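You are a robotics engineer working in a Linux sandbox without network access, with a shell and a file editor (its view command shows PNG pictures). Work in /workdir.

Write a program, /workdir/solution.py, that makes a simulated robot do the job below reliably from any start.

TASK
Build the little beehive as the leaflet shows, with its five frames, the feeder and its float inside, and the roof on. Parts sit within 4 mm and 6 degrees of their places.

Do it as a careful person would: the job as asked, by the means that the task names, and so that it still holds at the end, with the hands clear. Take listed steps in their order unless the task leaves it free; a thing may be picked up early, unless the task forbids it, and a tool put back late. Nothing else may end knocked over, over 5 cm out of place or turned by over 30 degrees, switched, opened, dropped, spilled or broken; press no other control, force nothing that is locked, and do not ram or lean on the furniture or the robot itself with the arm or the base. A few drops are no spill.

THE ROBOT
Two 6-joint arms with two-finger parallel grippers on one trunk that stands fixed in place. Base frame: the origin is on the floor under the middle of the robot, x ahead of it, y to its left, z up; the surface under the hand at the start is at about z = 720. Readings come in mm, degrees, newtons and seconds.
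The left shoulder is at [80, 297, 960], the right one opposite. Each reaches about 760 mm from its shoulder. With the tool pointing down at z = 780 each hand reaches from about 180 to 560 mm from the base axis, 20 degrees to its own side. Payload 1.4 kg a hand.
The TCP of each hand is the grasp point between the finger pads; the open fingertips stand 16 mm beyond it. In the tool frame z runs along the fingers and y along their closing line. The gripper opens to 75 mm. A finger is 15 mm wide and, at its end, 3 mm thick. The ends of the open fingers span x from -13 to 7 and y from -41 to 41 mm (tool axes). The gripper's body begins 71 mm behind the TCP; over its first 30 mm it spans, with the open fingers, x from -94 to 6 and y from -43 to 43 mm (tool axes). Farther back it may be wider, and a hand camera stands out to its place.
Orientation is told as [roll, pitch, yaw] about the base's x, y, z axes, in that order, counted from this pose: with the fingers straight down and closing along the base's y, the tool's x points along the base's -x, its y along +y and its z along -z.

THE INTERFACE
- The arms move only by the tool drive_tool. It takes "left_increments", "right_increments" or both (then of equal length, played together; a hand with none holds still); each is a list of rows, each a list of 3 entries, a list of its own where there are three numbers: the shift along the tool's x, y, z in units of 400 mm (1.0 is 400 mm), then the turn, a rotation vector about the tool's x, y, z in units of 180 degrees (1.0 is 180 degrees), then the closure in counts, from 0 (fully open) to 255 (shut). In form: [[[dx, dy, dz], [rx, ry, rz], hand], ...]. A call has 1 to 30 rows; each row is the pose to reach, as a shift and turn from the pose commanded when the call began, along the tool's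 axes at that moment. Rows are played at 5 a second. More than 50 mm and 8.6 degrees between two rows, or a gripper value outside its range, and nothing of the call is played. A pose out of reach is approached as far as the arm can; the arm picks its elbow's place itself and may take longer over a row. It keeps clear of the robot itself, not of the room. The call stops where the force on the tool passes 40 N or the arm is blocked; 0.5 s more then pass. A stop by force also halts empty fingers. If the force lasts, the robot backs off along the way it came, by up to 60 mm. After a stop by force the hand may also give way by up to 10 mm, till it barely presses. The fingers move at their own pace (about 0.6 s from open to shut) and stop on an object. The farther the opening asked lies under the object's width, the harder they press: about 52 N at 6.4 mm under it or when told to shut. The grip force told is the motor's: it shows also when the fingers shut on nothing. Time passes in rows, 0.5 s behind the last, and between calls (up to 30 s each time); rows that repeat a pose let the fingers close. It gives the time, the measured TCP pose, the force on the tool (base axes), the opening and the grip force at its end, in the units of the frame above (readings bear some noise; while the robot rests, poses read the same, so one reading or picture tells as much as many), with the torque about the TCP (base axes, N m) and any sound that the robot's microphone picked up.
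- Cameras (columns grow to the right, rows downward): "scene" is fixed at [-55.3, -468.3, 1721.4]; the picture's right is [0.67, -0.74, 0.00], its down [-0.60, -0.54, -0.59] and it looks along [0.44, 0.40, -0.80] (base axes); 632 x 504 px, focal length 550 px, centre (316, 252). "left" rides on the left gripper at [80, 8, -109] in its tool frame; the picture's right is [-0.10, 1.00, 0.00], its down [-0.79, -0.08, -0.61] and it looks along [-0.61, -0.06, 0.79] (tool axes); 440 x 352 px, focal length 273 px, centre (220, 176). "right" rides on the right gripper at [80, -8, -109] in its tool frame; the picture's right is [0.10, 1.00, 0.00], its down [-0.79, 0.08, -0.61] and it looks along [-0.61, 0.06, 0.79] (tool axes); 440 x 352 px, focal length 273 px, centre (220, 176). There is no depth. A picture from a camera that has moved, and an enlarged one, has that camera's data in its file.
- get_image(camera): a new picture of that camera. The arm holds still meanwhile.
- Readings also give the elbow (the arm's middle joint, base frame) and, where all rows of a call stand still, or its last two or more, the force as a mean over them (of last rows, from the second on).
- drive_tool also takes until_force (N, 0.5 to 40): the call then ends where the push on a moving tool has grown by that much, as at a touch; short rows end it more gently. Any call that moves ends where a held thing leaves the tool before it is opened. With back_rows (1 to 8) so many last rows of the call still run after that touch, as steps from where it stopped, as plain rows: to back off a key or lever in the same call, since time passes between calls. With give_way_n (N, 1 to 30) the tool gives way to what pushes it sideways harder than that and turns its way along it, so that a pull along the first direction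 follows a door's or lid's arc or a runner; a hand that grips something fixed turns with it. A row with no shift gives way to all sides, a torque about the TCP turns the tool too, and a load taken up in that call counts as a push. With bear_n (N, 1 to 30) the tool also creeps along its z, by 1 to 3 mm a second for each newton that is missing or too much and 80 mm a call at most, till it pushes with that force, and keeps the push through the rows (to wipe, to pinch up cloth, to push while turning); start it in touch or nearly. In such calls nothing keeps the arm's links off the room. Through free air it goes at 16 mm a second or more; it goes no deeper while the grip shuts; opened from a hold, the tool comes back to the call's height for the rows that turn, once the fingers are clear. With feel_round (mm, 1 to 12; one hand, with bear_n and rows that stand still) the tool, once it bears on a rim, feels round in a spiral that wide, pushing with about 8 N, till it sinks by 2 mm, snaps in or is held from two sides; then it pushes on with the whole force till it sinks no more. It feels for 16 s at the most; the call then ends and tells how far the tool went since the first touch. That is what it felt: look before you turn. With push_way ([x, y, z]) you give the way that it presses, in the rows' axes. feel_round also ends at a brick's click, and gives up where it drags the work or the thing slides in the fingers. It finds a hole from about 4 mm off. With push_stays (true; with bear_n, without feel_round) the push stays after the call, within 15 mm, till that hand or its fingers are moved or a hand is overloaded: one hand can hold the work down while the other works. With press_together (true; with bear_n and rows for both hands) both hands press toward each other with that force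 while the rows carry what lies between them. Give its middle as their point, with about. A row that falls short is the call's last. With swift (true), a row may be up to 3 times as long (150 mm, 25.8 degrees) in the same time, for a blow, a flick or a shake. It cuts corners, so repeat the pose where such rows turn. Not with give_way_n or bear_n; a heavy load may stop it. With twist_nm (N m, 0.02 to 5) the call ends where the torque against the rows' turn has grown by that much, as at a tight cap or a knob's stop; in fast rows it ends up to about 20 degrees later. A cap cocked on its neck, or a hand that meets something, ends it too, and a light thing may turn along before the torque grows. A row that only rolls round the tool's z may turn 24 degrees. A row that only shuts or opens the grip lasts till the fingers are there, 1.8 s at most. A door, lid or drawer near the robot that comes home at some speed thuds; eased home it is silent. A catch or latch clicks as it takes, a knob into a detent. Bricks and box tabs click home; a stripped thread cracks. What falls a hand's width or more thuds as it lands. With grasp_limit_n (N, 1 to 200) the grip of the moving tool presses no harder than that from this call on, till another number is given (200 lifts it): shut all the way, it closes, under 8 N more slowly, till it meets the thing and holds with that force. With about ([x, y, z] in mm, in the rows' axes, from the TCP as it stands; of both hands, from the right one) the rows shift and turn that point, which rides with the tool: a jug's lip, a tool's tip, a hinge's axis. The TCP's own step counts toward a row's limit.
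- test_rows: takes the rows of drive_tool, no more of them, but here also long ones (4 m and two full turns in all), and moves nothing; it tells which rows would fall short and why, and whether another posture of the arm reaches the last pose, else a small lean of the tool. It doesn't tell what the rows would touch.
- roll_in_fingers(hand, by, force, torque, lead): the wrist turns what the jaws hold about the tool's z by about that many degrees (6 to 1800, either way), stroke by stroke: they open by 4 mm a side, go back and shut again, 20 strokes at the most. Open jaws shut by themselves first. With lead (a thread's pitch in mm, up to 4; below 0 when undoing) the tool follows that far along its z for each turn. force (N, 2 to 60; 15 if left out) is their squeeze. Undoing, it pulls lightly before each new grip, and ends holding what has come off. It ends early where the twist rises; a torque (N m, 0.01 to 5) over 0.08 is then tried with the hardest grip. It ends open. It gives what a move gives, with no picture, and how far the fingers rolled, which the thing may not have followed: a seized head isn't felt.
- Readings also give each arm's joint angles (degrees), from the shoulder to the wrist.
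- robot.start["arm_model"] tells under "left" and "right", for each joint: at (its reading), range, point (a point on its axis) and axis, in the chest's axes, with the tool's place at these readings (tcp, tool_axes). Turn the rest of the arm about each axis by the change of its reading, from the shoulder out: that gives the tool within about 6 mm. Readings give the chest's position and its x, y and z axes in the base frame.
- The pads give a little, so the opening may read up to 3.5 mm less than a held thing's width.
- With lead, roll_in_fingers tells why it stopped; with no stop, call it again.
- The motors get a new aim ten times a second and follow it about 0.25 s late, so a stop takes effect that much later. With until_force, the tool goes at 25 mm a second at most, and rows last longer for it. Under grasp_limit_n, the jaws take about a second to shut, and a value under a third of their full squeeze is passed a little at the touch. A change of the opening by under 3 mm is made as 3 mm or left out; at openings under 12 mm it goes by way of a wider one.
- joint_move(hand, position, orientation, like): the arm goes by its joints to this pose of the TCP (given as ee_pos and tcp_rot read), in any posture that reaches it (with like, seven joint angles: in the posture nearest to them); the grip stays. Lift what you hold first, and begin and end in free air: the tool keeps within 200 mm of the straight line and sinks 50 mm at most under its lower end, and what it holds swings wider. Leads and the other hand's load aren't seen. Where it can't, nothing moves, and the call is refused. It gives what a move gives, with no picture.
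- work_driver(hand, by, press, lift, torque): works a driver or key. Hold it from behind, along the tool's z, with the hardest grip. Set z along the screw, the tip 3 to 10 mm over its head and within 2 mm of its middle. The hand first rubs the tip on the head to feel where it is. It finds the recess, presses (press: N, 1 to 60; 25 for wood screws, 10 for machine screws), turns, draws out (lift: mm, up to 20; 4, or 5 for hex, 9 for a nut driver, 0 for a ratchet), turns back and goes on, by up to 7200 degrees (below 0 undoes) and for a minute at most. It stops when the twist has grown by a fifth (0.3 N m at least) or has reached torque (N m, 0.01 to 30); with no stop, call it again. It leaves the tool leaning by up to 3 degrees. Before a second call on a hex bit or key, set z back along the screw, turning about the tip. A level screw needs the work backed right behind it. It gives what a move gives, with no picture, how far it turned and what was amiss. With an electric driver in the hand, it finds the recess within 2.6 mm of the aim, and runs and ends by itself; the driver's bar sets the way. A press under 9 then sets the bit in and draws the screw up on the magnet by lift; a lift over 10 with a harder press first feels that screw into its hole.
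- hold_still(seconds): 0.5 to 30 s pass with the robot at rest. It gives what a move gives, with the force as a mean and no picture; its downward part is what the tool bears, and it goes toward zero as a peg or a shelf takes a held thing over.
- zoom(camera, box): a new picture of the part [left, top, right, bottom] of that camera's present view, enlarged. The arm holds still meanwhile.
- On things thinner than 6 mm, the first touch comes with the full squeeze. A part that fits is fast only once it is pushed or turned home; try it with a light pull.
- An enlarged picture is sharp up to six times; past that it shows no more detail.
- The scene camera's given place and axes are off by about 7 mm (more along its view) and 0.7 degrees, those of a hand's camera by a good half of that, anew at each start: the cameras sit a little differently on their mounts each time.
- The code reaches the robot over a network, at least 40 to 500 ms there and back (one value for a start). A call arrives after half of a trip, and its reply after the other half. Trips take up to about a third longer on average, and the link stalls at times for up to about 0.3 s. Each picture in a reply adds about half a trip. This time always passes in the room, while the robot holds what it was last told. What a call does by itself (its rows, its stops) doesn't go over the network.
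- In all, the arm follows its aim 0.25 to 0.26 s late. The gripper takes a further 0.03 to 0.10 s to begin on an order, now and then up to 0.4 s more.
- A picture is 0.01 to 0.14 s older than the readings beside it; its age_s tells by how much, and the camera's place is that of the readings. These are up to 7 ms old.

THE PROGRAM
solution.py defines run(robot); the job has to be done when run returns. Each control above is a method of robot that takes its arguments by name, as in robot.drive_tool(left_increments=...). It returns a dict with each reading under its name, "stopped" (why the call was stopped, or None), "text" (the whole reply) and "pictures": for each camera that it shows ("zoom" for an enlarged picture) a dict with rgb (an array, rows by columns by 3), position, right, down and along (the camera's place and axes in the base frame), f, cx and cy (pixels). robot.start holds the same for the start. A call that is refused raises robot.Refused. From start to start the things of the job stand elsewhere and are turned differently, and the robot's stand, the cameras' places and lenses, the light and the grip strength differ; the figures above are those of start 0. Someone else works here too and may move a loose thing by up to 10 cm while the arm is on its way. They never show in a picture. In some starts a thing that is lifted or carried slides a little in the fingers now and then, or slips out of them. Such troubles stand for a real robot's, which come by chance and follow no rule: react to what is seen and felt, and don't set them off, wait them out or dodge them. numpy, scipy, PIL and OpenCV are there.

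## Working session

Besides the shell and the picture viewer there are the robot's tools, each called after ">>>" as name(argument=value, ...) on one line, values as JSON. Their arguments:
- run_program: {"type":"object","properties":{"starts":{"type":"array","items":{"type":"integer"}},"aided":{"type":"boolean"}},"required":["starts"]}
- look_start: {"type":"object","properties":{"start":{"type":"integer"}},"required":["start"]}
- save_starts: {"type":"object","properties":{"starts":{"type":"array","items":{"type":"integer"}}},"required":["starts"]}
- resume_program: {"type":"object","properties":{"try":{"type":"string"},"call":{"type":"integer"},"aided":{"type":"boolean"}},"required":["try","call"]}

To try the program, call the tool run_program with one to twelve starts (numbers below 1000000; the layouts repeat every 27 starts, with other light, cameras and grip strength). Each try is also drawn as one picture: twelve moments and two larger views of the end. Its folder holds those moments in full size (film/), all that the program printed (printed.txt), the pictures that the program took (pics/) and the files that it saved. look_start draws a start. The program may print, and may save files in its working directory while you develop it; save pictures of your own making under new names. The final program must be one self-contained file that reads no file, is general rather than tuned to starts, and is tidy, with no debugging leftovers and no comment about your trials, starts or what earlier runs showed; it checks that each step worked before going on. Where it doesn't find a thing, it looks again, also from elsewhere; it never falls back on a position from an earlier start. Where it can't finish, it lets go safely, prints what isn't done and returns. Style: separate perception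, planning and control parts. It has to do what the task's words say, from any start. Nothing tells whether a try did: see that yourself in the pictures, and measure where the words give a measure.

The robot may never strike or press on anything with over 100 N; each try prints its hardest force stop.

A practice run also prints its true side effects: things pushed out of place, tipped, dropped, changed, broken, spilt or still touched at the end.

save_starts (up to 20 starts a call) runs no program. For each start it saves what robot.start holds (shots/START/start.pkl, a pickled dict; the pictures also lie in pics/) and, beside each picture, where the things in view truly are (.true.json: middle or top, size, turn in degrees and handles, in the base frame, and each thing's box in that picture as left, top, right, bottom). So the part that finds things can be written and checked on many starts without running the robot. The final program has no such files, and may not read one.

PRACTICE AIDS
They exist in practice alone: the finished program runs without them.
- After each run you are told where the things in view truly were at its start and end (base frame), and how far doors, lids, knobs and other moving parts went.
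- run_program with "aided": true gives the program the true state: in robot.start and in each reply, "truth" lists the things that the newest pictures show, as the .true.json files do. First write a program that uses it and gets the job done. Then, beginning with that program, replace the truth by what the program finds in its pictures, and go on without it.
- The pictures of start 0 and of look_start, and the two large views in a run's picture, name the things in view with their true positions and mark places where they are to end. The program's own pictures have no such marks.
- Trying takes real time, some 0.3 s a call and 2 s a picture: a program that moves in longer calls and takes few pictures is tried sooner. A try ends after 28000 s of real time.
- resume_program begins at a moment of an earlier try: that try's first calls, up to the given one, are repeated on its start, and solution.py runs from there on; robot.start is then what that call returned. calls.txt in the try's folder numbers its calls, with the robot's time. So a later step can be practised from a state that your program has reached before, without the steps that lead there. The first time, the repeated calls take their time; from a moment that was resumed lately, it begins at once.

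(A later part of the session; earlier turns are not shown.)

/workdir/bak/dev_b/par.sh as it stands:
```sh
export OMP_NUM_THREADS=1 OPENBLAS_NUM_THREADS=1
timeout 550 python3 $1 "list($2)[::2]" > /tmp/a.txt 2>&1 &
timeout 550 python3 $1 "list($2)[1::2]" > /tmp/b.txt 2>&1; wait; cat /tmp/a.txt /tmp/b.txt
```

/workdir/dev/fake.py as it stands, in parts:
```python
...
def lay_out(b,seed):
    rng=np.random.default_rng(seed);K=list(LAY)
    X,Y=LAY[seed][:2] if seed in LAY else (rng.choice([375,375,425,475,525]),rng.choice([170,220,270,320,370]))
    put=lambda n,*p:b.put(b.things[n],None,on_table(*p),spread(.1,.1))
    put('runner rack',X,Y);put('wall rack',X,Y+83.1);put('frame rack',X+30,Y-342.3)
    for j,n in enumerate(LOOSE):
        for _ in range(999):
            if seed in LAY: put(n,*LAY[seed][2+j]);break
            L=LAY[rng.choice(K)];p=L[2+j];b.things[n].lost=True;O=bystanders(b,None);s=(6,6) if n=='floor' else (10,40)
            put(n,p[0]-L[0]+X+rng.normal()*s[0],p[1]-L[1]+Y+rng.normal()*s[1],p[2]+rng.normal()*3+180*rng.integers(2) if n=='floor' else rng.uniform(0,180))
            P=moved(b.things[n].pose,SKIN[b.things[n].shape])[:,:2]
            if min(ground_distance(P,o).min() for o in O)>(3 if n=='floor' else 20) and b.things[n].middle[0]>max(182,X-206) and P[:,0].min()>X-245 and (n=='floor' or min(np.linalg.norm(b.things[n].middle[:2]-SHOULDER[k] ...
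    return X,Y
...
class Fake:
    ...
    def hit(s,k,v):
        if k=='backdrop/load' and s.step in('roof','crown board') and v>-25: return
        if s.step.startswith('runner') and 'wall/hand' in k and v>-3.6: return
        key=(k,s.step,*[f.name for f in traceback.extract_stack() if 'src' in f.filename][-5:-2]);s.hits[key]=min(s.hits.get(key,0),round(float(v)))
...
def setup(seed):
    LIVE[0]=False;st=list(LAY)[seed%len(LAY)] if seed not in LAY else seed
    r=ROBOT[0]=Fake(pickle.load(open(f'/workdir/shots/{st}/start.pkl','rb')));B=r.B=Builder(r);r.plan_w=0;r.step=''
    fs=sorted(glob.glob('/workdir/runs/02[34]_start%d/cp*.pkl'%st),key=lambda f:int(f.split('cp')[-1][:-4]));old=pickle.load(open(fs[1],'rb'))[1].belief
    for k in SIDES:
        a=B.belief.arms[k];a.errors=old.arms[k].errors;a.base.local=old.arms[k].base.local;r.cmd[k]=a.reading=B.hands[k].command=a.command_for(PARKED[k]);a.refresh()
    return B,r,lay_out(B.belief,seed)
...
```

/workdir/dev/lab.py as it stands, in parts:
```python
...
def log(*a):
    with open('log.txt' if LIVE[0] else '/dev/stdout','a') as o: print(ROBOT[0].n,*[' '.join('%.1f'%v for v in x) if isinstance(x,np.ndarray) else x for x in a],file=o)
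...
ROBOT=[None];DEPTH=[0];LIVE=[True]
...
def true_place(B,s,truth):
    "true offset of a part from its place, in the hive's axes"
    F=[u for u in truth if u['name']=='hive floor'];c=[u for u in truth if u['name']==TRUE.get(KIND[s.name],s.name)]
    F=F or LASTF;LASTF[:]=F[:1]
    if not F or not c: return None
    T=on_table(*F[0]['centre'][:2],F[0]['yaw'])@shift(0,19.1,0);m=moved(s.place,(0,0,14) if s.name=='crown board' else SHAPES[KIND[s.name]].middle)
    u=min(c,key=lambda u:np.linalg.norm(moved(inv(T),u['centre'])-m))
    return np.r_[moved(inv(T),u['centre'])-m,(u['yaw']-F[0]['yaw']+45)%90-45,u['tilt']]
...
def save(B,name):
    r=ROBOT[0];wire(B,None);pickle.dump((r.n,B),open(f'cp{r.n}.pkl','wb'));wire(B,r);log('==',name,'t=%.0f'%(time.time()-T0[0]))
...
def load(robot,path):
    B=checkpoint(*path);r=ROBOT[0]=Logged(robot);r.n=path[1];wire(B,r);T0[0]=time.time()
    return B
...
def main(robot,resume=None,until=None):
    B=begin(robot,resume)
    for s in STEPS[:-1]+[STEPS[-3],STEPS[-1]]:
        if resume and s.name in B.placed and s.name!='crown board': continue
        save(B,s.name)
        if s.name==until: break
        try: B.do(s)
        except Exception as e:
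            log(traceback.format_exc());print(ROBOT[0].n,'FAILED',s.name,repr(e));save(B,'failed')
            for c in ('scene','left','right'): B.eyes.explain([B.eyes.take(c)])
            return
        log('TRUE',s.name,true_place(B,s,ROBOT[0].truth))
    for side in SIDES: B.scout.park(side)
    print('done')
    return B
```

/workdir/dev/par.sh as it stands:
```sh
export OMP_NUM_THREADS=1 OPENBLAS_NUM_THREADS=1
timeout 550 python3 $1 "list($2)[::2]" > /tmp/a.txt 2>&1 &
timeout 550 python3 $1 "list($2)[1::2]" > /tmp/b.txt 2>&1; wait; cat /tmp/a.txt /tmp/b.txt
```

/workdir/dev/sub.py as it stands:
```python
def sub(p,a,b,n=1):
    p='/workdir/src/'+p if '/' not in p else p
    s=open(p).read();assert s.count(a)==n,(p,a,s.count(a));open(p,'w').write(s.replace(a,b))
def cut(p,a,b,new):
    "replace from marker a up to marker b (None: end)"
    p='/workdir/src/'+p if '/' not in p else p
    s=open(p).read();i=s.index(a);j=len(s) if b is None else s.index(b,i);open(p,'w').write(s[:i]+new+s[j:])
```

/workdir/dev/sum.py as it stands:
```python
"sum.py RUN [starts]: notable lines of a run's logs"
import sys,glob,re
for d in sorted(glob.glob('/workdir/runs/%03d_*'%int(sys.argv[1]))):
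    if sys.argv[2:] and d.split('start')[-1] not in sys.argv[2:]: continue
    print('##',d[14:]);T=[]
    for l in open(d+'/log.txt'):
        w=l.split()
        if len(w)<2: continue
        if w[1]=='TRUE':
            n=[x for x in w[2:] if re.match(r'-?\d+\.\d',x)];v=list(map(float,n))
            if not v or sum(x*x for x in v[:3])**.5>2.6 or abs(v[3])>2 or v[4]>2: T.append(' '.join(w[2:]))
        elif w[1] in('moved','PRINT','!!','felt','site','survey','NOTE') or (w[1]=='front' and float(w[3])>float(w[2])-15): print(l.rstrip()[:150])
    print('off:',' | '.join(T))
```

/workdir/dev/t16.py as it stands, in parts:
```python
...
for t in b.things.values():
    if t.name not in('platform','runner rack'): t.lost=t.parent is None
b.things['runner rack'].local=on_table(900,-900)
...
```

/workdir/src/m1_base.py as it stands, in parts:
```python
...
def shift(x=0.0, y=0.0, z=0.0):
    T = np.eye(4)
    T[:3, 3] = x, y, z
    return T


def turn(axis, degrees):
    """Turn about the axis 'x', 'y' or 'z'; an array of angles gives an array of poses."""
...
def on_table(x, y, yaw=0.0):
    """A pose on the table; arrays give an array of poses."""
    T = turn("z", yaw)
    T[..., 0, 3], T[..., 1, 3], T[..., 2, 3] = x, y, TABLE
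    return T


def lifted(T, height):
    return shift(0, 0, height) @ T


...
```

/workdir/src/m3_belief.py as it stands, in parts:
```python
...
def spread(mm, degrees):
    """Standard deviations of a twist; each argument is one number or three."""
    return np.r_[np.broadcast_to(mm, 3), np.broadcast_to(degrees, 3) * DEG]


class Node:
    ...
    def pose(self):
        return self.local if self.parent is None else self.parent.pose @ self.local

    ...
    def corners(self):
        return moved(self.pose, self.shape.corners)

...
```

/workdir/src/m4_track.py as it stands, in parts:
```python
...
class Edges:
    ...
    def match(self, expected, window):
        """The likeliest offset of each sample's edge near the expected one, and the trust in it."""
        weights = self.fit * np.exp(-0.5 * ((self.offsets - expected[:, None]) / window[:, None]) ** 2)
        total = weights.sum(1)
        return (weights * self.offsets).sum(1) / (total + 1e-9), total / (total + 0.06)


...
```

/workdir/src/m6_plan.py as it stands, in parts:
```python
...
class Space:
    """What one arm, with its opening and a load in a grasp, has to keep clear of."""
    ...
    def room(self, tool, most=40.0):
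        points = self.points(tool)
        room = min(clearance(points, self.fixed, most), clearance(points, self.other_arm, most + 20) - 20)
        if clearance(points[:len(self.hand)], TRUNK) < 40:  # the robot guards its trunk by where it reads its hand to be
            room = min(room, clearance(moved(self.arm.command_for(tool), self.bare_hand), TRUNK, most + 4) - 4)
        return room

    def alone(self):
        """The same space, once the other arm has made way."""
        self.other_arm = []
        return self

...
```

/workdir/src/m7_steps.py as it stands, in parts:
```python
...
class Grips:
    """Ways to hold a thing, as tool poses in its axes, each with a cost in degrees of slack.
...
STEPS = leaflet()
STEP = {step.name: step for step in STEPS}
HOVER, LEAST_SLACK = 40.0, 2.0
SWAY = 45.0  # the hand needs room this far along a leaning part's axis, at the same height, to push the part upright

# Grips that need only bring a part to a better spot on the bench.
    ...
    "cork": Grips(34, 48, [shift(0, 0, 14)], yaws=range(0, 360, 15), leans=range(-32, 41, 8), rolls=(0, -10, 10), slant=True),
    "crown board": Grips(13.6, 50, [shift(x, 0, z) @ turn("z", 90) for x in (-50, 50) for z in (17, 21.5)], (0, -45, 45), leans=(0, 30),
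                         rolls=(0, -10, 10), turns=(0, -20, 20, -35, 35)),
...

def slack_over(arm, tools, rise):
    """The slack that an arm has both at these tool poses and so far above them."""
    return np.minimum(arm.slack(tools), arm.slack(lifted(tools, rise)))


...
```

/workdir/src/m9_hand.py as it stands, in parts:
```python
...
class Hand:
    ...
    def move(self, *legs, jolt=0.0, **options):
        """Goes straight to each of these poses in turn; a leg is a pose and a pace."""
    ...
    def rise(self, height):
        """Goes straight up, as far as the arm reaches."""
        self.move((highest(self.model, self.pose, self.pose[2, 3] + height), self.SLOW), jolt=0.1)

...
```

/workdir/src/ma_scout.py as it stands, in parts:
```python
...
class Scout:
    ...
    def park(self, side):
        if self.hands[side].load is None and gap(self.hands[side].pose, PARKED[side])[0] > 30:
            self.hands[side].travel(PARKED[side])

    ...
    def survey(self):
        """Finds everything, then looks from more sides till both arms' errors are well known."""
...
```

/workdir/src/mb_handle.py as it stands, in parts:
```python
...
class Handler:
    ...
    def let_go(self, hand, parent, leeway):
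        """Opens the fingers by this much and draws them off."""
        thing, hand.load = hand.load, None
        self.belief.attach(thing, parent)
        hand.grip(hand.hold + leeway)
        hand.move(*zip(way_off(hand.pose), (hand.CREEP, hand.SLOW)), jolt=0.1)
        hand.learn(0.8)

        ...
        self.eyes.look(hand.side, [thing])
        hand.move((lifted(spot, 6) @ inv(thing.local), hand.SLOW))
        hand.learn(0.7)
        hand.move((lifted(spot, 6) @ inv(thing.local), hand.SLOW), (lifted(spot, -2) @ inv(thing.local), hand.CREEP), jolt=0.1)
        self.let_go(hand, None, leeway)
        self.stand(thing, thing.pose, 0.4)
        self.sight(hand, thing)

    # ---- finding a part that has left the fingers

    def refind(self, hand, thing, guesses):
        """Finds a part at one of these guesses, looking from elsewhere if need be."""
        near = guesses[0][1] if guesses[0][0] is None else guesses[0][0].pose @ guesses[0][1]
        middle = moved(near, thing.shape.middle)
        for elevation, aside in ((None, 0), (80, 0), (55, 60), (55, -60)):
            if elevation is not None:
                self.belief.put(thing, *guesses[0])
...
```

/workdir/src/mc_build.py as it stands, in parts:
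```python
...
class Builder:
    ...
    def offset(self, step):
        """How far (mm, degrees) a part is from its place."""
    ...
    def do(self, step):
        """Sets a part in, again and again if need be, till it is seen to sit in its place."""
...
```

```bash
cd /workdir/dev; cat > t17.py <<'E'
from fake import *
B,r,XY=setup(0);b=B.belief
for t in b.things.values():
    if t.name not in('platform','runner rack'): t.lost=t.parent is None
b.things['runner rack'].local=on_table(900,-900)
ac=turn('z',90);t=b.things['crown board'];arm=b.arms['left']
for op in (24,28,32):
 for roll in (10,15,20,25,30):
    G=Grips(13.6,op,[shift(x+dx,0,z)@ac for x in(-50,50) for z in(17,18.5,20,21.5) for dx in(-4,-2,0,2,4)],(0,),leans=(0,),rolls=(roll,-roll))
    out=[]
    for yaw in (0,10):
        for d in range(780,500,-10):
            b.put(t,None,on_table(60+d*np.cos(.7),300+d*np.sin(.7),40+yaw),spread(.1,.1));T=t.pose@G.open;sl=slack_over(arm,T,HOVER);sp=Space(b,'left',G.opening).alone()
            ok=[(round(sp.room(T[k],5),1),(G.open[k]@shift(0,0,16))[[0,2],3].round(1).tolist()) for k in np.nonzero(sl>2)[0] if sp.room(T[k],3)>1.2]
            if ok: break
        out.append((d,max(ok,default=0)))
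    print(op,roll,out)
E
OMP_NUM_THREADS=1 python3 t17.py | sed 's/np.float64//g'
```

```text
24 10 [(620, ((4.3), [-50.0, 21.5])), (630, ((3.8), [-50.0, 18.5]))]
24 15 [(640, ((3.8), [-50.0, 21.5])), (650, ((3.8), [-50.0, 21.5]))]
24 20 [(660, ((3.4), [-50.0, 21.5])), (670, ((3.4), [-50.0, 21.5]))]
24 25 [(690, ((1.3), [-52.0, 21.5])), (690, ((3.2), [-50.0, 21.5]))]
24 30 [(710, ((2.6), [-50.0, 21.5])), (710, ((2.6), [-50.0, 21.5]))]
28 10 [(620, ((5.0), [-48.0, 21.5])), (630, ((4.3), [-50.0, 18.5]))]
28 15 [(640, (5, [-50.0, 21.5])), (650, (5, [-50.0, 21.5]))]
28 20 [(670, ((1.7), [-54.0, 21.5])), (670, ((4.3), [-48.0, 21.5]))]
28 25 [(690, ((2.9), [-52.0, 21.5])), (690, ((2.9), [-48.0, 21.5]))]
28 30 [(710, ((1.6), [-50.0, 21.5])), (720, ((1.4), [-54.0, 21.5]))]
32 10 [(620, (5, [-48.0, 21.5])), (630, (5, [-52.0, 21.5]))]
32 15 [(640, (5, [-48.0, 21.5])), (650, (5, [-48.0, 21.5]))]
32 20 [(670, ((3.7), [-54.0, 21.5])), (670, ((3.7), [-46.0, 21.5]))]
32 25 [(690, ((2.1), [-52.0, 21.5])), (690, ((2.1), [-46.0, 21.5]))]
32 30 [(510, 0), (510, 0)]
```

```bash
cd /workdir; python3 - <<'E'
import sys;sys.path.insert(0,'/workdir/dev')
from sub import *
f='/workdir/src/m7_steps.py'
cut(f,'''    "crown board": Grips(13.6, 50''','''}


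def slack_over''','''    "crown board": Grips(13.6, 30, [shift(x, 0, z) @ turn("z", 90) for x in (-50, 50) for z in (17, 21)], (0, -45, 45), leans=(0, 20, 35),
                         rolls=(0, -13, 13, -26, 26), turns=(0, -15, 15)),
    "roof": Grips(18, 38, [shift(0, 0, z) for z in (55, 59)], leans=(0, 20, 35), rolls=(0, -10, 10, -20, 20), turns=(0, -15, 15)),
''')
f='/workdir/src/mc_build.py'
s=open(f).read()
open(f,'w').write(s+'''
    def build(self):
        self.scout.survey()
        for step in ORDER:
            self.do(step)

    def leave(self):
        """Leaves both hands empty and clear of the work, as far as that can be done."""
        for side, hand in self.hands.items():
            try:
                if hand.load is not None:
                    self.handler.lay_down(hand)
                hand.rise(HOVER)
                self.scout.park(side)
            except Trouble as trouble:
                print(trouble)


def run(robot):
    builder = Builder(robot)
    try:
        builder.build()
        print("the hive is built")
    except Trouble as trouble:
        print(f"giving up, {trouble}; not done:", ", ".join(step.name for step in STEPS if builder.offset(step)[0] > 4))
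    builder.leave()
''')
f='/workdir/src/m7_steps.py'
sub(f,'''STEP = {step.name: step for step in STEPS}
''','''STEP = {step.name: step for step in STEPS}
# What hangs in the hive is checked again before the crown board covers it, and so is the board before the roof does.
ORDER = STEPS[:-3] + STEPS[7:-1] + [STEP["crown board"], STEP["roof"]]
''')
f='/workdir/src/mb_handle.py'
sub(f,'''    # ---- finding a part that has left''','''    def lay_down(self, hand):
        """Lowers the load onto whatever is under it, and lets it go."""
        hand.move((lifted(hand.pose, TABLE - 3 - hand.load.corners[:, 2].min()), hand.SLOW), until_force=8)
        self.let_go(hand, None, 14)

    # ---- finding a part that has left''')
f='/workdir/dev/lab.py'
cut(f,"    for s in STEPS[:-1]+[STEPS[-3]","        if s.name==until","""    for k,s in enumerate(ORDER):
        again=s in ORDER[:k]
        if resume and s.name in B.placed and not again: continue
        if not again: save(B,s.name)
""")
sub(f,"        log('TRUE',s.name,true_place(B,s,ROBOT[0].truth))\n    for side in SIDES: B.scout.park(side)\n","        if not again: log('TRUE',s.name,true_place(B,s,ROBOT[0].truth))\n    B.leave()\n")
E
cat > dev/build.py <<'E'
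"build.py [out]: joins the modules into one self-contained file"
import glob,re,sys,ast
out=sys.argv[1] if sys.argv[1:] else '/workdir/solution.py';parts=[]
for f in sorted(glob.glob('/workdir/src/m*.py')):
    L=[l for l in open(f).read().split('\n') if not re.match(r'from m\w+ import \*|\s+log\(',l)]
    parts.append('\n'.join(L).strip('\n'))
s='\n\n\n'.join(parts)+'\n';open(out,'w').write(s);tree=ast.parse(s)
defs={n.name for n in ast.walk(tree) if isinstance(n,(ast.FunctionDef,ast.ClassDef))}|{t.id for n in tree.body if isinstance(n,ast.Assign) for a in n.targets for t in ast.walk(a) if isinstance(t,ast.Name)}
print(s.count('\n'),'lines; unused:',[d for d in defs if len(re.findall(r'\b%s\b'%d,s))<2 and not d.startswith('__') and d!='run'],'; long:',sum(len(l)>150 for l in s.split('\n')), '; log/tw:',re.findall(r'[^.\w](?:log|tw)\(',s))
E
python3 dev/build.py /tmp/built.py; python3 -c "import pyflakes" ; python3 -c "
import sys;sys.path.insert(0,'/tmp');import built;print([s.name for s in built.ORDER])"; cat solution.py; cd dev;  bash par.sh fake.py "[65,86,3,0]" | cut -c1-700
```

```text
2382 lines; unused: [] ; long: 3 ; log/tw: []
['end wall 1', 'end wall 2', 'back wall', 'front wall', 'entrance block', 'runner 1', 'runner 2', 'frame 1', 'frame 2', 'frame 3', 'frame 4', 'frame 5', 'feeder', 'float', 'frame 1', 'frame 2', 'frame 3', 'frame 4', 'frame 5', 'feeder', 'float', 'crown board', 'cork', 'crown board', 'roof']
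import sys; sys.path.insert(0,'/workdir/dev')
from lab import *
def run(robot): main(robot)
65 ok 375,170 61s 348 entranc[no way to bring the entrance block to its place] 
3 ok 425,320 41s 280 
86 ok 525,320 48s 290 
0 ok 475,370 44s 281 Traceback (most recent call last):
  File "<string>", line 1, in <module>
    import pyflakes
ModuleNotFoundError: No module named 'pyflakes'
```

>>> run_program(starts=[3,10])

```text
start 3: the program ran to its end; ended at 1062 s after 737 calls; force stops 0; side effects: none; picture: runs/027_start3/film.png
truly, at the start (base frame, mm): hive floor middle [409.0, 161.0, 785.0], turned 170.0 degrees; hive end wall middle [425.0, 530.0, 785.0], turned -90.0 degrees; hive end wall middle [425.0, 493.0, 785.0], turned -90.0 degrees; hive front wall middle [425.0, 450.0, 785.0], turned 0.0 degrees; hive back wall middle [425.0, 397.0, 785.0], turned 0.0 degrees; notched runner middle [425.0, 353.0, 743.0], turned 0.0 degrees; notched runner middle [425.0, 320.0, 743.0], turned 0.0 degrees; comb frame middle [455.0, -22.0, 774.0], turned -90.0 degrees; comb frame middle [455.0, -62.0, 774.0], turned -90.0 degrees; comb frame middle [455.0, -102.0, 774.0], turned -90.0 degrees; comb frame middle [455.0, -142.0, 774.0], turned -90.0 degrees; comb frame middle [455.0, -182.0, 774.0], turned -90.0 degrees; syrup feeder middle [455.0, -222.0, 774.0], turned -90.0 degrees; feeder float middle [278.0, -261.0, 726.0], turned 108.0 degrees; entrance block middle [230.0, 275.0, 735.0], turned 112.0 degrees; crown board middle [573.0, 744.0, 734.0], turned -155.0 degrees
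truly, at the end (base frame, mm): hive floor middle [339.0, 119.0, 785.0], turned -152.0 degrees; hive end wall middle [256.0, 50.0, 792.0], turned -152.0 degrees; hive back wall middle [383.0, 41.0, 792.0], turned -152.0 degrees; crown board middle [348.0, 102.0, 859.0], turned 29.0 degrees; feed hole cork middle [348.0, 102.0, 858.0], turned 34.0 degrees; hive roof middle [348.0, 103.0, 867.0], turned 29.0 degrees
734 no clear way for the left hand
done

start 10: the program ran to its end; ended at 1114 s after 868 calls; force stops 0; side effects: none; picture: runs/027_start10/film.png
truly, at the start (base frame, mm): hive floor middle [520.0, 43.0, 785.0], turned -83.0 degrees; hive end wall middle [525.0, 430.0, 785.0], turned -90.0 degrees; hive end wall middle [525.0, 393.0, 785.0], turned -90.0 degrees; hive front wall middle [525.0, 349.0, 785.0], turned 0.0 degrees; hive back wall middle [525.0, 296.0, 785.0], turned 0.0 degrees; notched runner middle [525.0, 253.0, 743.0], turned 0.0 degrees; notched runner middle [525.0, 220.0, 743.0], turned 0.0 degrees; comb frame middle [555.0, -122.0, 774.0], turned -90.0 degrees; comb frame middle [555.0, -162.0, 774.0], turned -90.0 degrees; comb frame middle [555.0, -202.0, 774.0], turned -90.0 degrees; comb frame middle [555.0, -242.0, 774.0], turned -90.0 degrees; comb frame middle [555.0, -282.0, 774.0], turned -90.0 degrees; syrup feeder middle [555.0, -322.0, 774.0], turned -90.0 degrees; feeder float middle [335.0, -220.0, 726.0], turned -25.0 degrees; entrance block middle [321.0, 324.0, 735.0], turned 87.0 degrees; crown board middle [456.0, 598.0, 734.0], turned 8.0 degrees
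truly, at the end (base frame, mm): hive floor middle [404.0, 31.0, 785.0], turned -170.0 degrees; hive end wall middle [303.0, -9.0, 792.0], turned -170.0 degrees; hive back wall middle [422.0, -56.0, 792.0], turned -170.0 degrees; crown board middle [408.0, 10.0, 859.0], turned -170.0 degrees; feed hole cork middle [409.0, 10.0, 858.0], turned 179.0 degrees; hive roof middle [406.0, 12.0, 867.0], turned 10.0 degrees
267 the front wall has slipped out of the fingers
697 the float has slipped out of the fingers
done
```

```bash
cd /workdir; cp -r src bak/src_d
python3 dev/sum.py 27; grep -h "PRINT\|NOTE\|aside\|site\|!!" runs/027_start3/log.txt runs/027_start10/log.txt | cut -c1-200
```

```text
## 027_start10
58 survey floor 4/-0; wall rack 4/0; runner rack 4/0; frame rack 4/-0; crown board 4/-0; entrance block 5/1; float 4/-0;
58 site 7 444.6 45.7 -83.5 ['cork']
241 site 10 391.1 16.1 -173.9 []
267 !! stopped in row 3 (left hand): the held thing left the tool; the commanded pose is now the measured one []
267 PRINT the front wall has slipped out of the fingers
271 NOTE refound front wall wall rack -15.8 53.6 22.5 -0.2 8.8 -0.0
434 site 1 403.2 12.1 -169.8 []
697 !! stopped in row 6 (right hand): the held thing left the tool; the commanded pose is now the measured one ['heard: thud']
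697 PRINT the float has slipped out of the fingers
701 NOTE refound float None 331.9 -209.2 722.3 -2.2 -1.3 67.7
732 !!  ['heard: thud']
736 site 1 402.9 12.3 -169.8 []
off: end wall 1 None | end wall 2 None | back wall None | front wall None | entrance block None | runner 1 None | runner 2 None | frame 1 None | frame 2 None | frame 3 None | frame 4 None | frame 5 None | feeder None | float None | crown board None | cork None | roof None
## 027_start3
37 front 67.9 61.1
53 survey floor 4/0; wall rack 5/0; runner rack 5/0; frame rack 4/-0; crown board 5/0; entrance block 4/0; float 5/1;
53 site 5 341.3 102.1 -149.9 []
594 site 1 344.1 101.7 -151.5 []
734 PRINT no clear way for the left hand
off: end wall 1 None | end wall 2 None | back wall None | front wall None | entrance block None | runner 1 None | runner 2 None | frame 1 None | frame 2 None | frame 3 None | frame 4 None | frame 5 None | feeder None | float None | crown board None | cork None | roof None
53 site 5 341.3 102.1 -149.9 []
594 site 1 344.1 101.7 -151.5 []
594 aside crown board left 327 313.0 775.0
734 PRINT no clear way for the left hand
58 site 7 444.6 45.7 -83.5 ['cork']
58 aside cork left 522 310.7 175.0
241 site 10 391.1 16.1 -173.9 []
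267 !! stopped in row 3 (left hand): the held thing left the tool; the commanded pose is now the measured one []
267 PRINT the front wall has slipped out of the fingers
271 NOTE refound front wall wall rack -15.8 53.6 22.5 -0.2 8.8 -0.0
434 site 1 403.2 12.1 -169.8 []
697 !! stopped in row 6 (right hand): the held thing left the tool; the commanded pose is now the measured one ['heard: thud']
697 PRINT the float has slipped out of the fingers
701 NOTE refound float None 331.9 -209.2 722.3 -2.2 -1.3 67.7
732 !!  ['heard: thud']
736 site 1 402.9 12.3 -169.8 []
```

View /workdir/runs/027_start3/film.png

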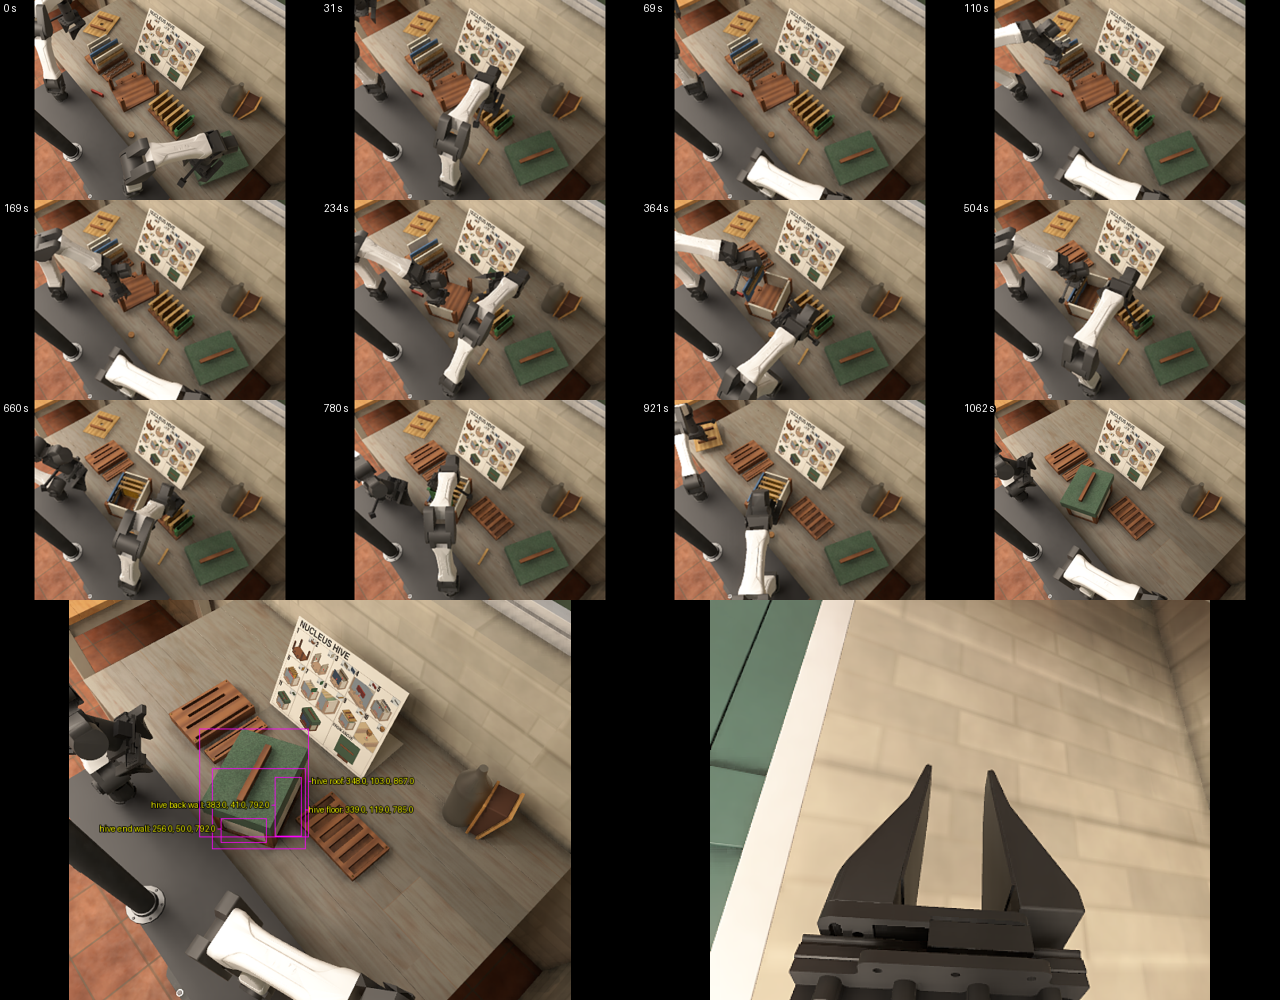

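```bash
cd /workdir; cat dev/tl.py | head -30; awk '$1>=263 && $1<=290' runs/027_start10/looks.txt | cut -c1-190; echo; awk '$1>=692 && $1<=703' runs/027_start10/looks.txt | cut -c1-190;  awk '$1>=262 && $1<=300' runs/027_start10/log.txt | cut -c1-150
```

```text
"tl.py RUN word [first last] [base]: true poses (hive axes) of things whose name has the word, when they change"
from lab import *
class U(pickle.Unpickler):
    def persistent_load(s,p): return None
def truths(run):
    o=open(folder(run)+'/ops.bin','rb')
    while True:
        try: n,cls,name,a,k,truth=U(o).load()
        except EOFError: return
        if truth: yield n,truth
if __name__=='__main__':
  for run in sys.argv[1].split(','):
    lim=[int(x) for x in sys.argv[3:] if x.isdigit()] or [0,10**9];last=[];F=None;out=[];base='base' in sys.argv
    for n,truth in truths(run):
        F=([u for u in truth if u['name']=='hive floor'] or [F])[0]
        if not lim[0]<=n<=lim[1] or F is None: continue
        T=np.eye(4) if base else on_table(*F['centre'][:2],F['yaw'])@shift(0,19.1,0)
        for u in truth:
            p=moved(inv(T),u['centre'])
            if sys.argv[2] in u['name'] and (base or np.abs(p[:2]).max()<200):
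                v=np.r_[p,(u['yaw']-(0 if base else F['yaw'])+90)%180-90,u['tilt']];near=[k for k,w in enumerate(last) if np.linalg.norm(w[:3]-p)<12]
                if near and np.abs(last[near[0]]-v).max()<1.6: continue
                if near: last[near[0]]=v
                else: last.append(v)
                out.append('%d:(%.0f %.0f %.0f y%.0f t%.0f)'%(n,*v))
    print(run,*out)
263 left camera 273 wall rack:0.75/73 front wall:0.79/106 runner rack:0.89/37 runner 1:0.84/55 runner 2:0.86/88 crown board:0.79/8
264 drive left 3 [513.7, 357.3, 839.5] [-0.9, 0.8, 2.4] 9.5  []
265 drive left 9 [510.9, 357.2, 874.1] [0.3, -0.2, -3.2] 9.5  []
266 left camera 273 wall rack:0.92/34 front wall:0.86/98 runner rack:0.91/29 runner 1:0.84/62 runner 2:0.89/67 crown board:0.92/7
267 drive left 15 [511.1, 358.5, 983.2] [-0.6, -0.3, -2.1] 0.0 stopped in row 3 (left hand): the held thing left the tool; the commanded pose is now the measured one []
268 drive left 2 [511.4, 359.0, 1002.2] [-1.6, -1.0, -2.0] 0.0  []
269 left camera 273 front wall:0.75/33
270 right camera 728 wall rack:0.90/96 front wall:0.86/233 end wall 2:0.91/22 runner rack:0.91/49 runner 1:0.88/103 runner 2:0.87/110 floor:0.89/108 crown board:0.82/97 entrance block:0.84/1
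271 scene camera 2501 wall rack:0.88/181 front wall:0.90/581 runner rack:0.89/72 runner 1:0.92/179 runner 2:0.90/211 floor:0.87/24 crown board:0.87/268 entrance block:0.00/8
272 drive left 3 [511.3, 358.9, 1003.8] [-0.6, -0.6, -0.8] 27.9  []
273 drive left 3 [516.8, 357.5, 897.5] [0.2, 0.9, 1.6] 27.9  []
274 left camera 273 wall rack:0.87/58 front wall:0.82/122 runner rack:0.87/26 runner 1:0.85/65 runner 2:0.89/55 crown board:0.82/12
275 drive left 2 [516.2, 358.1, 878.1] [-0.4, -0.2, 1.9] 27.9  []
276 drive left 5 [515.1, 359.4, 853.8] [0.5, 0.5, 2.4] 27.9  []
277 left camera 273 wall rack:0.85/72 front wall:0.83/104 runner rack:0.89/37 runner 1:0.79/67 runner 2:0.89/87 crown board:0.85/24
278 drive left 3 [514.8, 359.5, 853.0] [1.2, 0.9, 1.7] 9.4  []
279 drive left 9 [513.7, 358.7, 888.2] [1.3, 0.5, -3.8] 9.4  []
280 left camera 273 wall rack:0.92/34 front wall:0.83/98 runner rack:0.91/29 runner 1:0.86/71 runner 2:0.89/63 crown board:0.81/17
281 drive left 14 [377.7, 85.6, 962.4] [1.2, -1.3, 0.1] 9.4  []
282 drive left 2 [379.6, 84.9, 961.3] [-1.2, 0.3, 2.5] 9.4  []
283 left camera 273 wall rack:0.91/49 back wall:0.89/134 front wall:0.81/85 end wall 2:0.90/38 runner rack:0.92/20 runner 1:0.81/36 runner 2:0.76/42 frame 1:0.86/41 frame 2:0.82/14 floor:0.6
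284 right camera 442 wall rack:0.90/17 back wall:0.82/21 front wall:0.82/371 end wall 1:0.91/70 end wall 2:0.92/36 runner rack:0.90/29 runner 1:0.79/49 runner 2:0.69/9 floor:0.82/224 cork:0.
285 scene camera 1924 wall rack:0.82/45 back wall:0.93/74 front wall:0.85/332 end wall 2:0.92/92 runner rack:0.91/41 runner 1:0.91/76 runner 2:0.87/67 floor:0.87/137 entrance block:0.00/20
286 drive left 4 [382.6, 81.8, 964.8] [0.4, -0.7, 0.4] 9.4  []
287 left camera 273 wall rack:0.91/46 back wall:0.88/124 front wall:0.84/84 end wall 2:0.89/30 runner rack:0.90/19 runner 1:0.87/36 runner 2:0.81/42 frame 1:0.87/42 frame 2:0.82/14 floor:0.8
288 right camera 441 wall rack:0.86/14 back wall:0.84/29 front wall:0.83/370 end wall 1:0.90/72 end wall 2:0.91/42 runner rack:0.92/28 runner 1:0.78/43 runner 2:0.66/8 floor:0.83/232 cork:0.
289 drive left 4 [381.4, 82.8, 964.9] [2.0, -1.5, 0.8] 9.4  []
290 left camera 273 wall rack:0.91/46 back wall:0.90/126 front wall:0.84/83 end wall 2:0.89/31 runner rack:0.92/19 runner 1:0.82/34 runner 2:0.82/45 frame 1:0.82/45 frame 2:0.81/12 floor:0.7

692 drive right 5 [334.1, -220.9, 741.4] [0.9, -0.2, 2.5] 31.2  []
693 right camera 273 back wall:0.91/12 frame rack:0.78/30 floor:0.92/11 float:0.85/64
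694 drive right 3 [334.1, -220.8, 740.6] [0.5, -0.4, 1.3] 10.9  []
695 drive right 9 [333.8, -219.6, 778.0] [0.6, -1.4, -1.3] 10.9  []
696 right camera 273 frame rack:0.93/54 floor:0.84/23 float:0.89/48
697 drive right 12 [351.0, -166.9, 912.8] [0.0, 0.1, -0.8] 0.0 stopped in row 6 (right hand): the held thing left the tool; the commanded pose is now the measured one ['heard: thud']
698 drive right 2 [350.9, -167.4, 931.0] [-1.2, 0.1, -2.4] 0.0  []
699 right camera 273 back wall:0.89/87 front wall:0.50/13 end wall 1:0.64/31 end wall 2:0.88/22 frame rack:0.86/47 frame 1:0.90/25 frame 2:0.93/19 frame 3:0.90/11 feeder:0.71/36 floor:0.77/1
700 left camera 842 back wall:0.92/61 end wall 1:0.92/38 runner 1:0.71/25 frame rack:0.84/85 feeder:0.87/17 floor:0.91/99 roof:0.91/244
701 scene camera 2501 frame rack:0.94/20 float:0.92/87
702 drive right 3 [351.0, -167.3, 931.4] [0.7, 1.0, -0.9] 32.0  []
703 drive right 5 [336.0, -211.7, 786.2] [-0.9, 0.3, 1.5] 32.0  []
263 reach front wall 0.1 -1.0 -1.0 -0.2 -0.1 -0.1
266 in hand 9.5 0.6 -0.1 -0.9 -0.2 -0.1 -0.0
267 !! stopped in row 3 (left hand): the held thing left the tool; the commanded pose is now the measured one []
267 PRINT the front wall has slipped out of the fingers
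271 choose front wall 0.88/854 0.88/848 0.88/865
271 NOTE refound front wall wall rack -15.8 53.6 22.5 -0.2 8.8 -0.0
271 plan front wall left 7
271 watch right 0.50 best 0.40 scene 0.64
277 reach front wall 0.2 0.1 -0.3 -0.0 0.1 -0.0
280 in hand 9.4 1.1 -0.0 0.2 -0.4 0.0 0.1
288 align 1.3 -1.8 -1.6 -0.2 -0.1 0.0 0.21
291 align -0.1 -0.3 -1.4 0.0 -0.0 -0.1 0.19
294 pushed -0.3 -0.0 108.7 0.0 -0.2 0.0
297 align 2.1 -0.2 1.9 0.2 -0.5 -0.0 0.16
300 align 1.7 0.3 -0.4 0.5 -0.2 0.1 0.15
```

```bash
cd /workdir; awk '$1>=594' runs/027_start3/log.txt | cut -c1-150; tail -8 runs/027_start3/looks.txt | cut -c1-170
```

```text
594 choose float 0.53/40 0.11/234
594 placed -0.7 -1.3 1.6 -0.6 -0.1 0.7
594 TRUE float None
594 == crown board t=1259
594 site 1 344.1 101.7 -151.5 []
594 aside crown board left 327 313.0 775.0
602 reach crown board 1.1 -1.1 -1.1 0.2 -0.1 -0.0
604 reach crown board 1.3 -1.0 0.1 0.2 -0.1 -0.0
607 in hand 13.5 3.0 -0.6 -4.0 -5.5 -0.9 0.3
614 plan crown board left 2
616 watch right 0.33 best 0.33 scene 0.83
623 reach crown board -1.6 -0.8 -1.9 0.2 -0.2 -0.3
625 reach crown board -1.1 0.6 -0.6 -0.1 -0.0 -0.3
628 in hand 13.5 -1.0 0.1 -0.1 -0.1 -0.1 -0.1
637 align -1.2 1.0 1.5 0.0 0.1 0.1 0.32
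640 align -0.9 1.3 -0.2 0.1 0.2 0.0 0.31
643 align 0.4 0.3 -0.2 -0.2 -0.0 0.1 0.32
646 pushed 0.5 0.1 0.3 -0.1 0.0 -0.1
649 down 0.2 0.0 0.2 -0.1 0.0 -0.0
654 choose crown board 0.89/966 0.89/967
654 placed -0.0 -0.1 0.1 -0.1 0.1 0.1
654 TRUE crown board None
654 == cork t=1402
654 plan cork left 82
661 reach cork 0.4 -0.7 0.1 -0.1 0.0 0.5
664 in hand 32.4 0.2 -0.0 0.7 -0.1 0.2 0.0
671 align 0.2 0.6 0.8 0.0 -0.2 -0.0 0.65
674 pushed -0.0 -0.1 2.7 -0.2 -0.3 -0.1
677 down 0.6 -0.1 0.4 -0.3 -0.5 -0.2
681 choose cork 0.89/20 0.91/21
681 placed 0.7 -0.7 0.3 -0.3 -0.4 0.0
681 TRUE cork None
681 == roof t=1459
681 plan roof right 15
683 watch left 0.36 best 0.33 scene 1.19
689 reach roof 2.7 -0.3 -2.2 0.1 -0.2 0.0
691 reach roof 1.6 -0.7 0.9 0.1 -0.0 0.0
693 reach roof -1.2 -0.7 -0.4 0.2 -0.2 0.0
696 in hand 17.8 -0.8 0.2 0.4 -0.1 0.0 -0.2
704 align 1.9 0.7 -1.1 0.1 -0.5 0.2 0.32
707 align 0.7 0.7 -0.6 0.0 -0.3 0.0 0.32
710 pushed -1.0 1.1 15.7 0.2 -0.1 -0.2
713 align -1.4 0.8 -0.8 0.1 0.0 -0.2 0.40
716 align -0.3 1.3 -1.3 0.2 -0.1 -0.2 0.37
719 align -0.8 0.5 -0.1 0.1 0.1 -0.2 0.36
722 align -0.3 -1.4 -0.1 -0.0 0.1 0.0 0.35
725 align 0.1 -1.2 0.5 -0.1 0.3 0.0 0.34
728 down 0.4 -0.8 0.4 0.1 0.1 0.0
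733 choose roof 0.87/729 0.88/728
733 placed 0.5 -0.7 0.7 0.1 0.3 0.1
733 TRUE roof None
734 PRINT no clear way for the left hand
730 drive right 9 [339.2, 115.1, 958.6] [-0.1, 0.0, -2.0] 27.8  []
731 right camera 273 wall rack:0.70/28 roof:0.81/158
732 left camera 370 end wall 1:0.91/10 frame rack:0.88/13 floor:0.92/29 roof:0.89/319
733 scene camera 1467 wall rack:0.93/35 back wall:0.70/38 end wall 1:0.87/7 runner rack:0.89/14 frame rack:0.91/80 floor:0.85/78 roof:0.90/252
734 drive left 4 [153.5, 192.2, 1071.3] [2.2, 0.7, -2.4] 75.1  []
735 drive right 4 [340.7, 114.9, 999.9] [1.5, 4.2, 0.3] 27.8  []
736 drive right 30 [224.5, -581.8, 1110.6] [-0.6, 2.3, -3.3] 27.8  []
737 drive right 2 [160.5, -589.5, 1119.4] [1.6, -2.4, 3.0] 27.8  []
```

```bash
cd /workdir/dev; cat replay.py; sed -n 120,250p ../src/m5_search.py
```

```text
"replays a run's belief operations with the present code: replay.py RUN [first call] [last call] [ov]"
from lab import *
def replay(run,first=0,last=10**9,each=None):
    d=folder(run);LIVE[0]=False
    cps=sorted(int(f.split('cp')[-1][:-4]) for f in glob.glob(d+'/cp*.pkl'));c0=max([c for c in cps if c<=first] or cps[:1]);B=checkpoint(run,c0)
    nodes={n.name:n for n in B.belief.nodes}
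    class U(pickle.Unpickler):
        def persistent_load(s,p):
            if p[0]=='pic': return (lambda:Picture(nodes[p[1]],cv2.imdecode(np.frombuffer(p[2],np.uint8),1),p[3],p[4],np.array(p[5],np.float32)))
            return nodes[p[1]] if p[0]=='node' else B.belief.arms[p[1]]
    real=lambda x:[real(y) for y in x] if isinstance(x,list) else x() if callable(x) and x.__name__=='<lambda>' else x
    o=open(d+'/ops.bin','rb');ROBOT[0]=type('R',(),{})
    while True:
        try: n,cls,name,a,k,truth=U(o).load()
        except EOFError: return B
        if n<=c0 and c0: continue
        if n>last: return B
        if name in('observe','seat') and gap(a[0].pose,a[1].pose@a[2])[1]>90:
            F=np.eye(len(B.belief.cov));F[a[0].index,a[0].index]=adjoint(turn('z',180));B.belief.cov=F@B.belief.cov@F.T;a[0].local=a[0].local@turn('z',180)
        ROBOT[0].n=n;r=getattr(B.belief if cls=='Belief' else B.eyes,name)(*real(list(a)),**k)
        if name=='explain' and each: each(B,n,r,truth)
if __name__=='__main__':
    errs=[];ov='ov' in sys.argv;quiet='q' in sys.argv;os.chdir('/tmp')
    def each(B,n,sight,truth):
        if ov: pictures_seen(B.eyes,sight)
        for t in B.belief.known():
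            if isinstance(t.parent,ArmModel) and len(sight.pictures)>1:
                e=true_error(B.belief,t,truth)
                if e is not None: errs.append(e)
                if not quiet: log(t.name,t.parent.name,e,'%.2f/%d'%sight.seen([t]),'hive %.2f/%d'%sight.seen(B.belief.family(B.floor)))
    replay(sys.argv[1],*[int(x) for x in sys.argv[2:] if x.isdigit()],each=each)
    if errs: e=np.abs(errs);print(len(e),'rms',np.sqrt((e**2).mean(0)),'max',e.max(0))
    return (spots[:, 0] > 140) & (spots[:, 0] < 720) & (np.abs(spots[:, 1]) < 950)


class Eyes:
    # How far a thing may have gone unnoticed and still be followed: on the table, and in the fingers.
    NUDGE, SLIP = spread((7, 7, 0), (0, 0, 4)), spread((6, 0.2, 6), (0.3, 7, 0.3))

    def __init__(self, robot, belief):
        self.robot, self.belief = robot, belief
        self.lenses = robot.start["pictures"]
        self.table_colours = {name: table_colour(lens["rgb"]) for name, lens in self.lenses.items()}

    def picture_from(self, name, data):
        return Picture(self.belief.cameras[name], data["rgb"], data["f"], (data["cx"], data["cy"]), self.table_colours[name])

    def take(self, name, around=None):
        """A picture, enlarged as far as these points still show in it."""
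        whole = self.picture_from(name, self.lenses[name])
        if around is not None:
            uv = np.clip(whole.project(around)[0], 0, whole.size)
            share = max(((np.ptp(uv, axis=0) + 12) / whole.size).max(), 1 / 5)
            if share < 0.85:
                low = np.clip((uv.min(0) + uv.max(0) - whole.size * share) / 2, 0, whole.size * (1 - share))
                box = [float(edge) for edge in (*low, *(low + whole.size * share))]
                return self.picture_from(name, self.robot.zoom(camera=name, box=box)["pictures"]["zoom"])
        return self.picture_from(name, self.robot.get_image(camera=name)["pictures"][name])

    def _fit(self, pictures):
        """Fits the pictures; things that don't show where they are believed to be get no say."""
        before = self.belief.snapshot()
        fit = Fit(self.belief, pictures)
        doubtful = fit.found.sum(0) < 0.3 * fit.count.sum(0)
        if fit.count[:, doubtful].sum() <= 12:
            return fit
        self.belief.restore(before)
        return Fit(self.belief, pictures, list(itertools.compress(fit.things, doubtful)))

    def loosen(self, thing, share):
        """Allows for a share of a nudge or, if the thing is held, of a slip."""
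        if isinstance(thing.parent, ArmModel):
            self.belief.loosen(thing, share * self.SLIP, inv(thing.local) @ shift(0, 0, 8))
        elif thing.parent is None:
            self.belief.loosen(thing, share * self.NUDGE)

    def explain(self, pictures, shaky=()):
        """Corrects the belief by pictures; a shaky thing is taken to have moved if that explains them clearly better."""
        before = self.belief.snapshot()
        sight = self._fit(pictures)
        for thing in shaky:
            family = self.belief.family(thing)
            share, count = sight.seen(family)
            if count >= 10 and share < 0.72:
                after = self.belief.snapshot()
                self.belief.restore(before)
                self.loosen(thing, 1.0)
                loosened = self.belief.snapshot()
                other = self._fit(pictures)
                if other.shows(family) and other.seen(family)[0] > share + 0.12 + 3 / count:
                    log("moved", thing.name, "%.2f/%d ->" % (share, count), "%.2f/%d" % other.seen(family))
                    sight, before = other, loosened
                else:
                    self.belief.restore(after)
        return sight

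    def settle_front(self, picture, thing):
        """Turns a nearly symmetric thing round if the picture suits that better."""
        before, results = self.belief.snapshot(), []
        for _ in range(2):
            trial = self.belief.snapshot()
            results.append(self._fit([picture]).evidence([thing]))
            self.belief.restore(trial)
            self.belief.reverse(thing)
        self.belief.restore(before)
        log("front", np.array(results))
        if results[1] > results[0] + 5:
            self.belief.reverse(thing)

    def choose(self, pictures, thing, guesses):
        """Sets a thing at the guess (parent, local pose, deviations) that the pictures bear out best, the first if in doubt.

        Returns the share of its edges that were found there, and their number.
        """
        before, results = self.belief.snapshot(), []
        for k, guess in enumerate(guesses):
            self.belief.restore(before)
            self.belief.put(thing, *guess)
            share, count = self._fit(pictures).seen([thing])
            results.append(((share - 0.4) * count * (0.85 if k else 1) - 2 * (k > 0), share, count, self.belief.snapshot()))
        log("choose", thing.name, *["%.2f/%d" % r[1:3] for r in results])
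        _, share, count, best = max(results, key=lambda result: result[0])
        self.belief.restore(best)
        return share, count

    def measure_platform(self):
        """Only the fixed camera sees the edge of the robot's platform clearly enough."""
        platform = self.belief.things["platform"]
        platform.shape = PLATFORM_EDGE
        self.look("scene")
        platform.shape = PLATFORM

    def look(self, name, shaky=()):
        return self.explain([self.take(name)], shaky)

    def _try_pose(self, picture, thing, pose):
        """Sets a thing on the table, on the line of sight to this pose, and fits the picture."""
        self.belief.put(thing, None, pose, spread((40, 40, 0.1), (0.03, 0.03, 0.1 if thing.name in RACKS else 4)))
        frame = shift(*thing.shape.middle)
        frame[:3, :3] = pose[:3, :3].T @ picture.camera.pose[:3, :3]
        self.belief.observe(thing, picture.camera, inv(picture.camera.pose) @ pose, spread((4, 4, np.inf), np.inf), frame)
        return Fit(self.belief, [picture])

    def find(self, picture, thing, allowed=within_work):
        """Searches a picture for a lost thing; puts it where it shows, if its edges bear that out."""
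        material, yaws = LOOKS[thing.name]
        family = self.belief.family(thing)
        group = [(member.shape, inv(thing.pose) @ member.pose) for member in family]
        search = Search(picture, group, [(other.shape, other.pose) for other in self.belief.known()] + self.belief.robot_shapes())
        guesses = [guess for spot in search.seeds(MATERIAL[material], allowed, 4) for guess in search.best_near(spot, yaws)]
        guesses = [(score, pose) for score, share, pose in guesses if share > 0.6 and score > 0.25 * share and allowed(pose[None, :3, 3])[0]]
        before = best = self.belief.snapshot()
        best_rating = 0
        for score, pose in sorted(guesses, key=lambda guess: -guess[0])[:4]:
            self.belief.restore(before)
            support, count = self._try_pose(picture, thing, pose).seen(family)
            if support > 0.55 and count >= 8 and support + score > best_rating:
                best, best_rating = self.belief.snapshot(), support + score
        self.belief.restore(best)
        return not thing.lost
```

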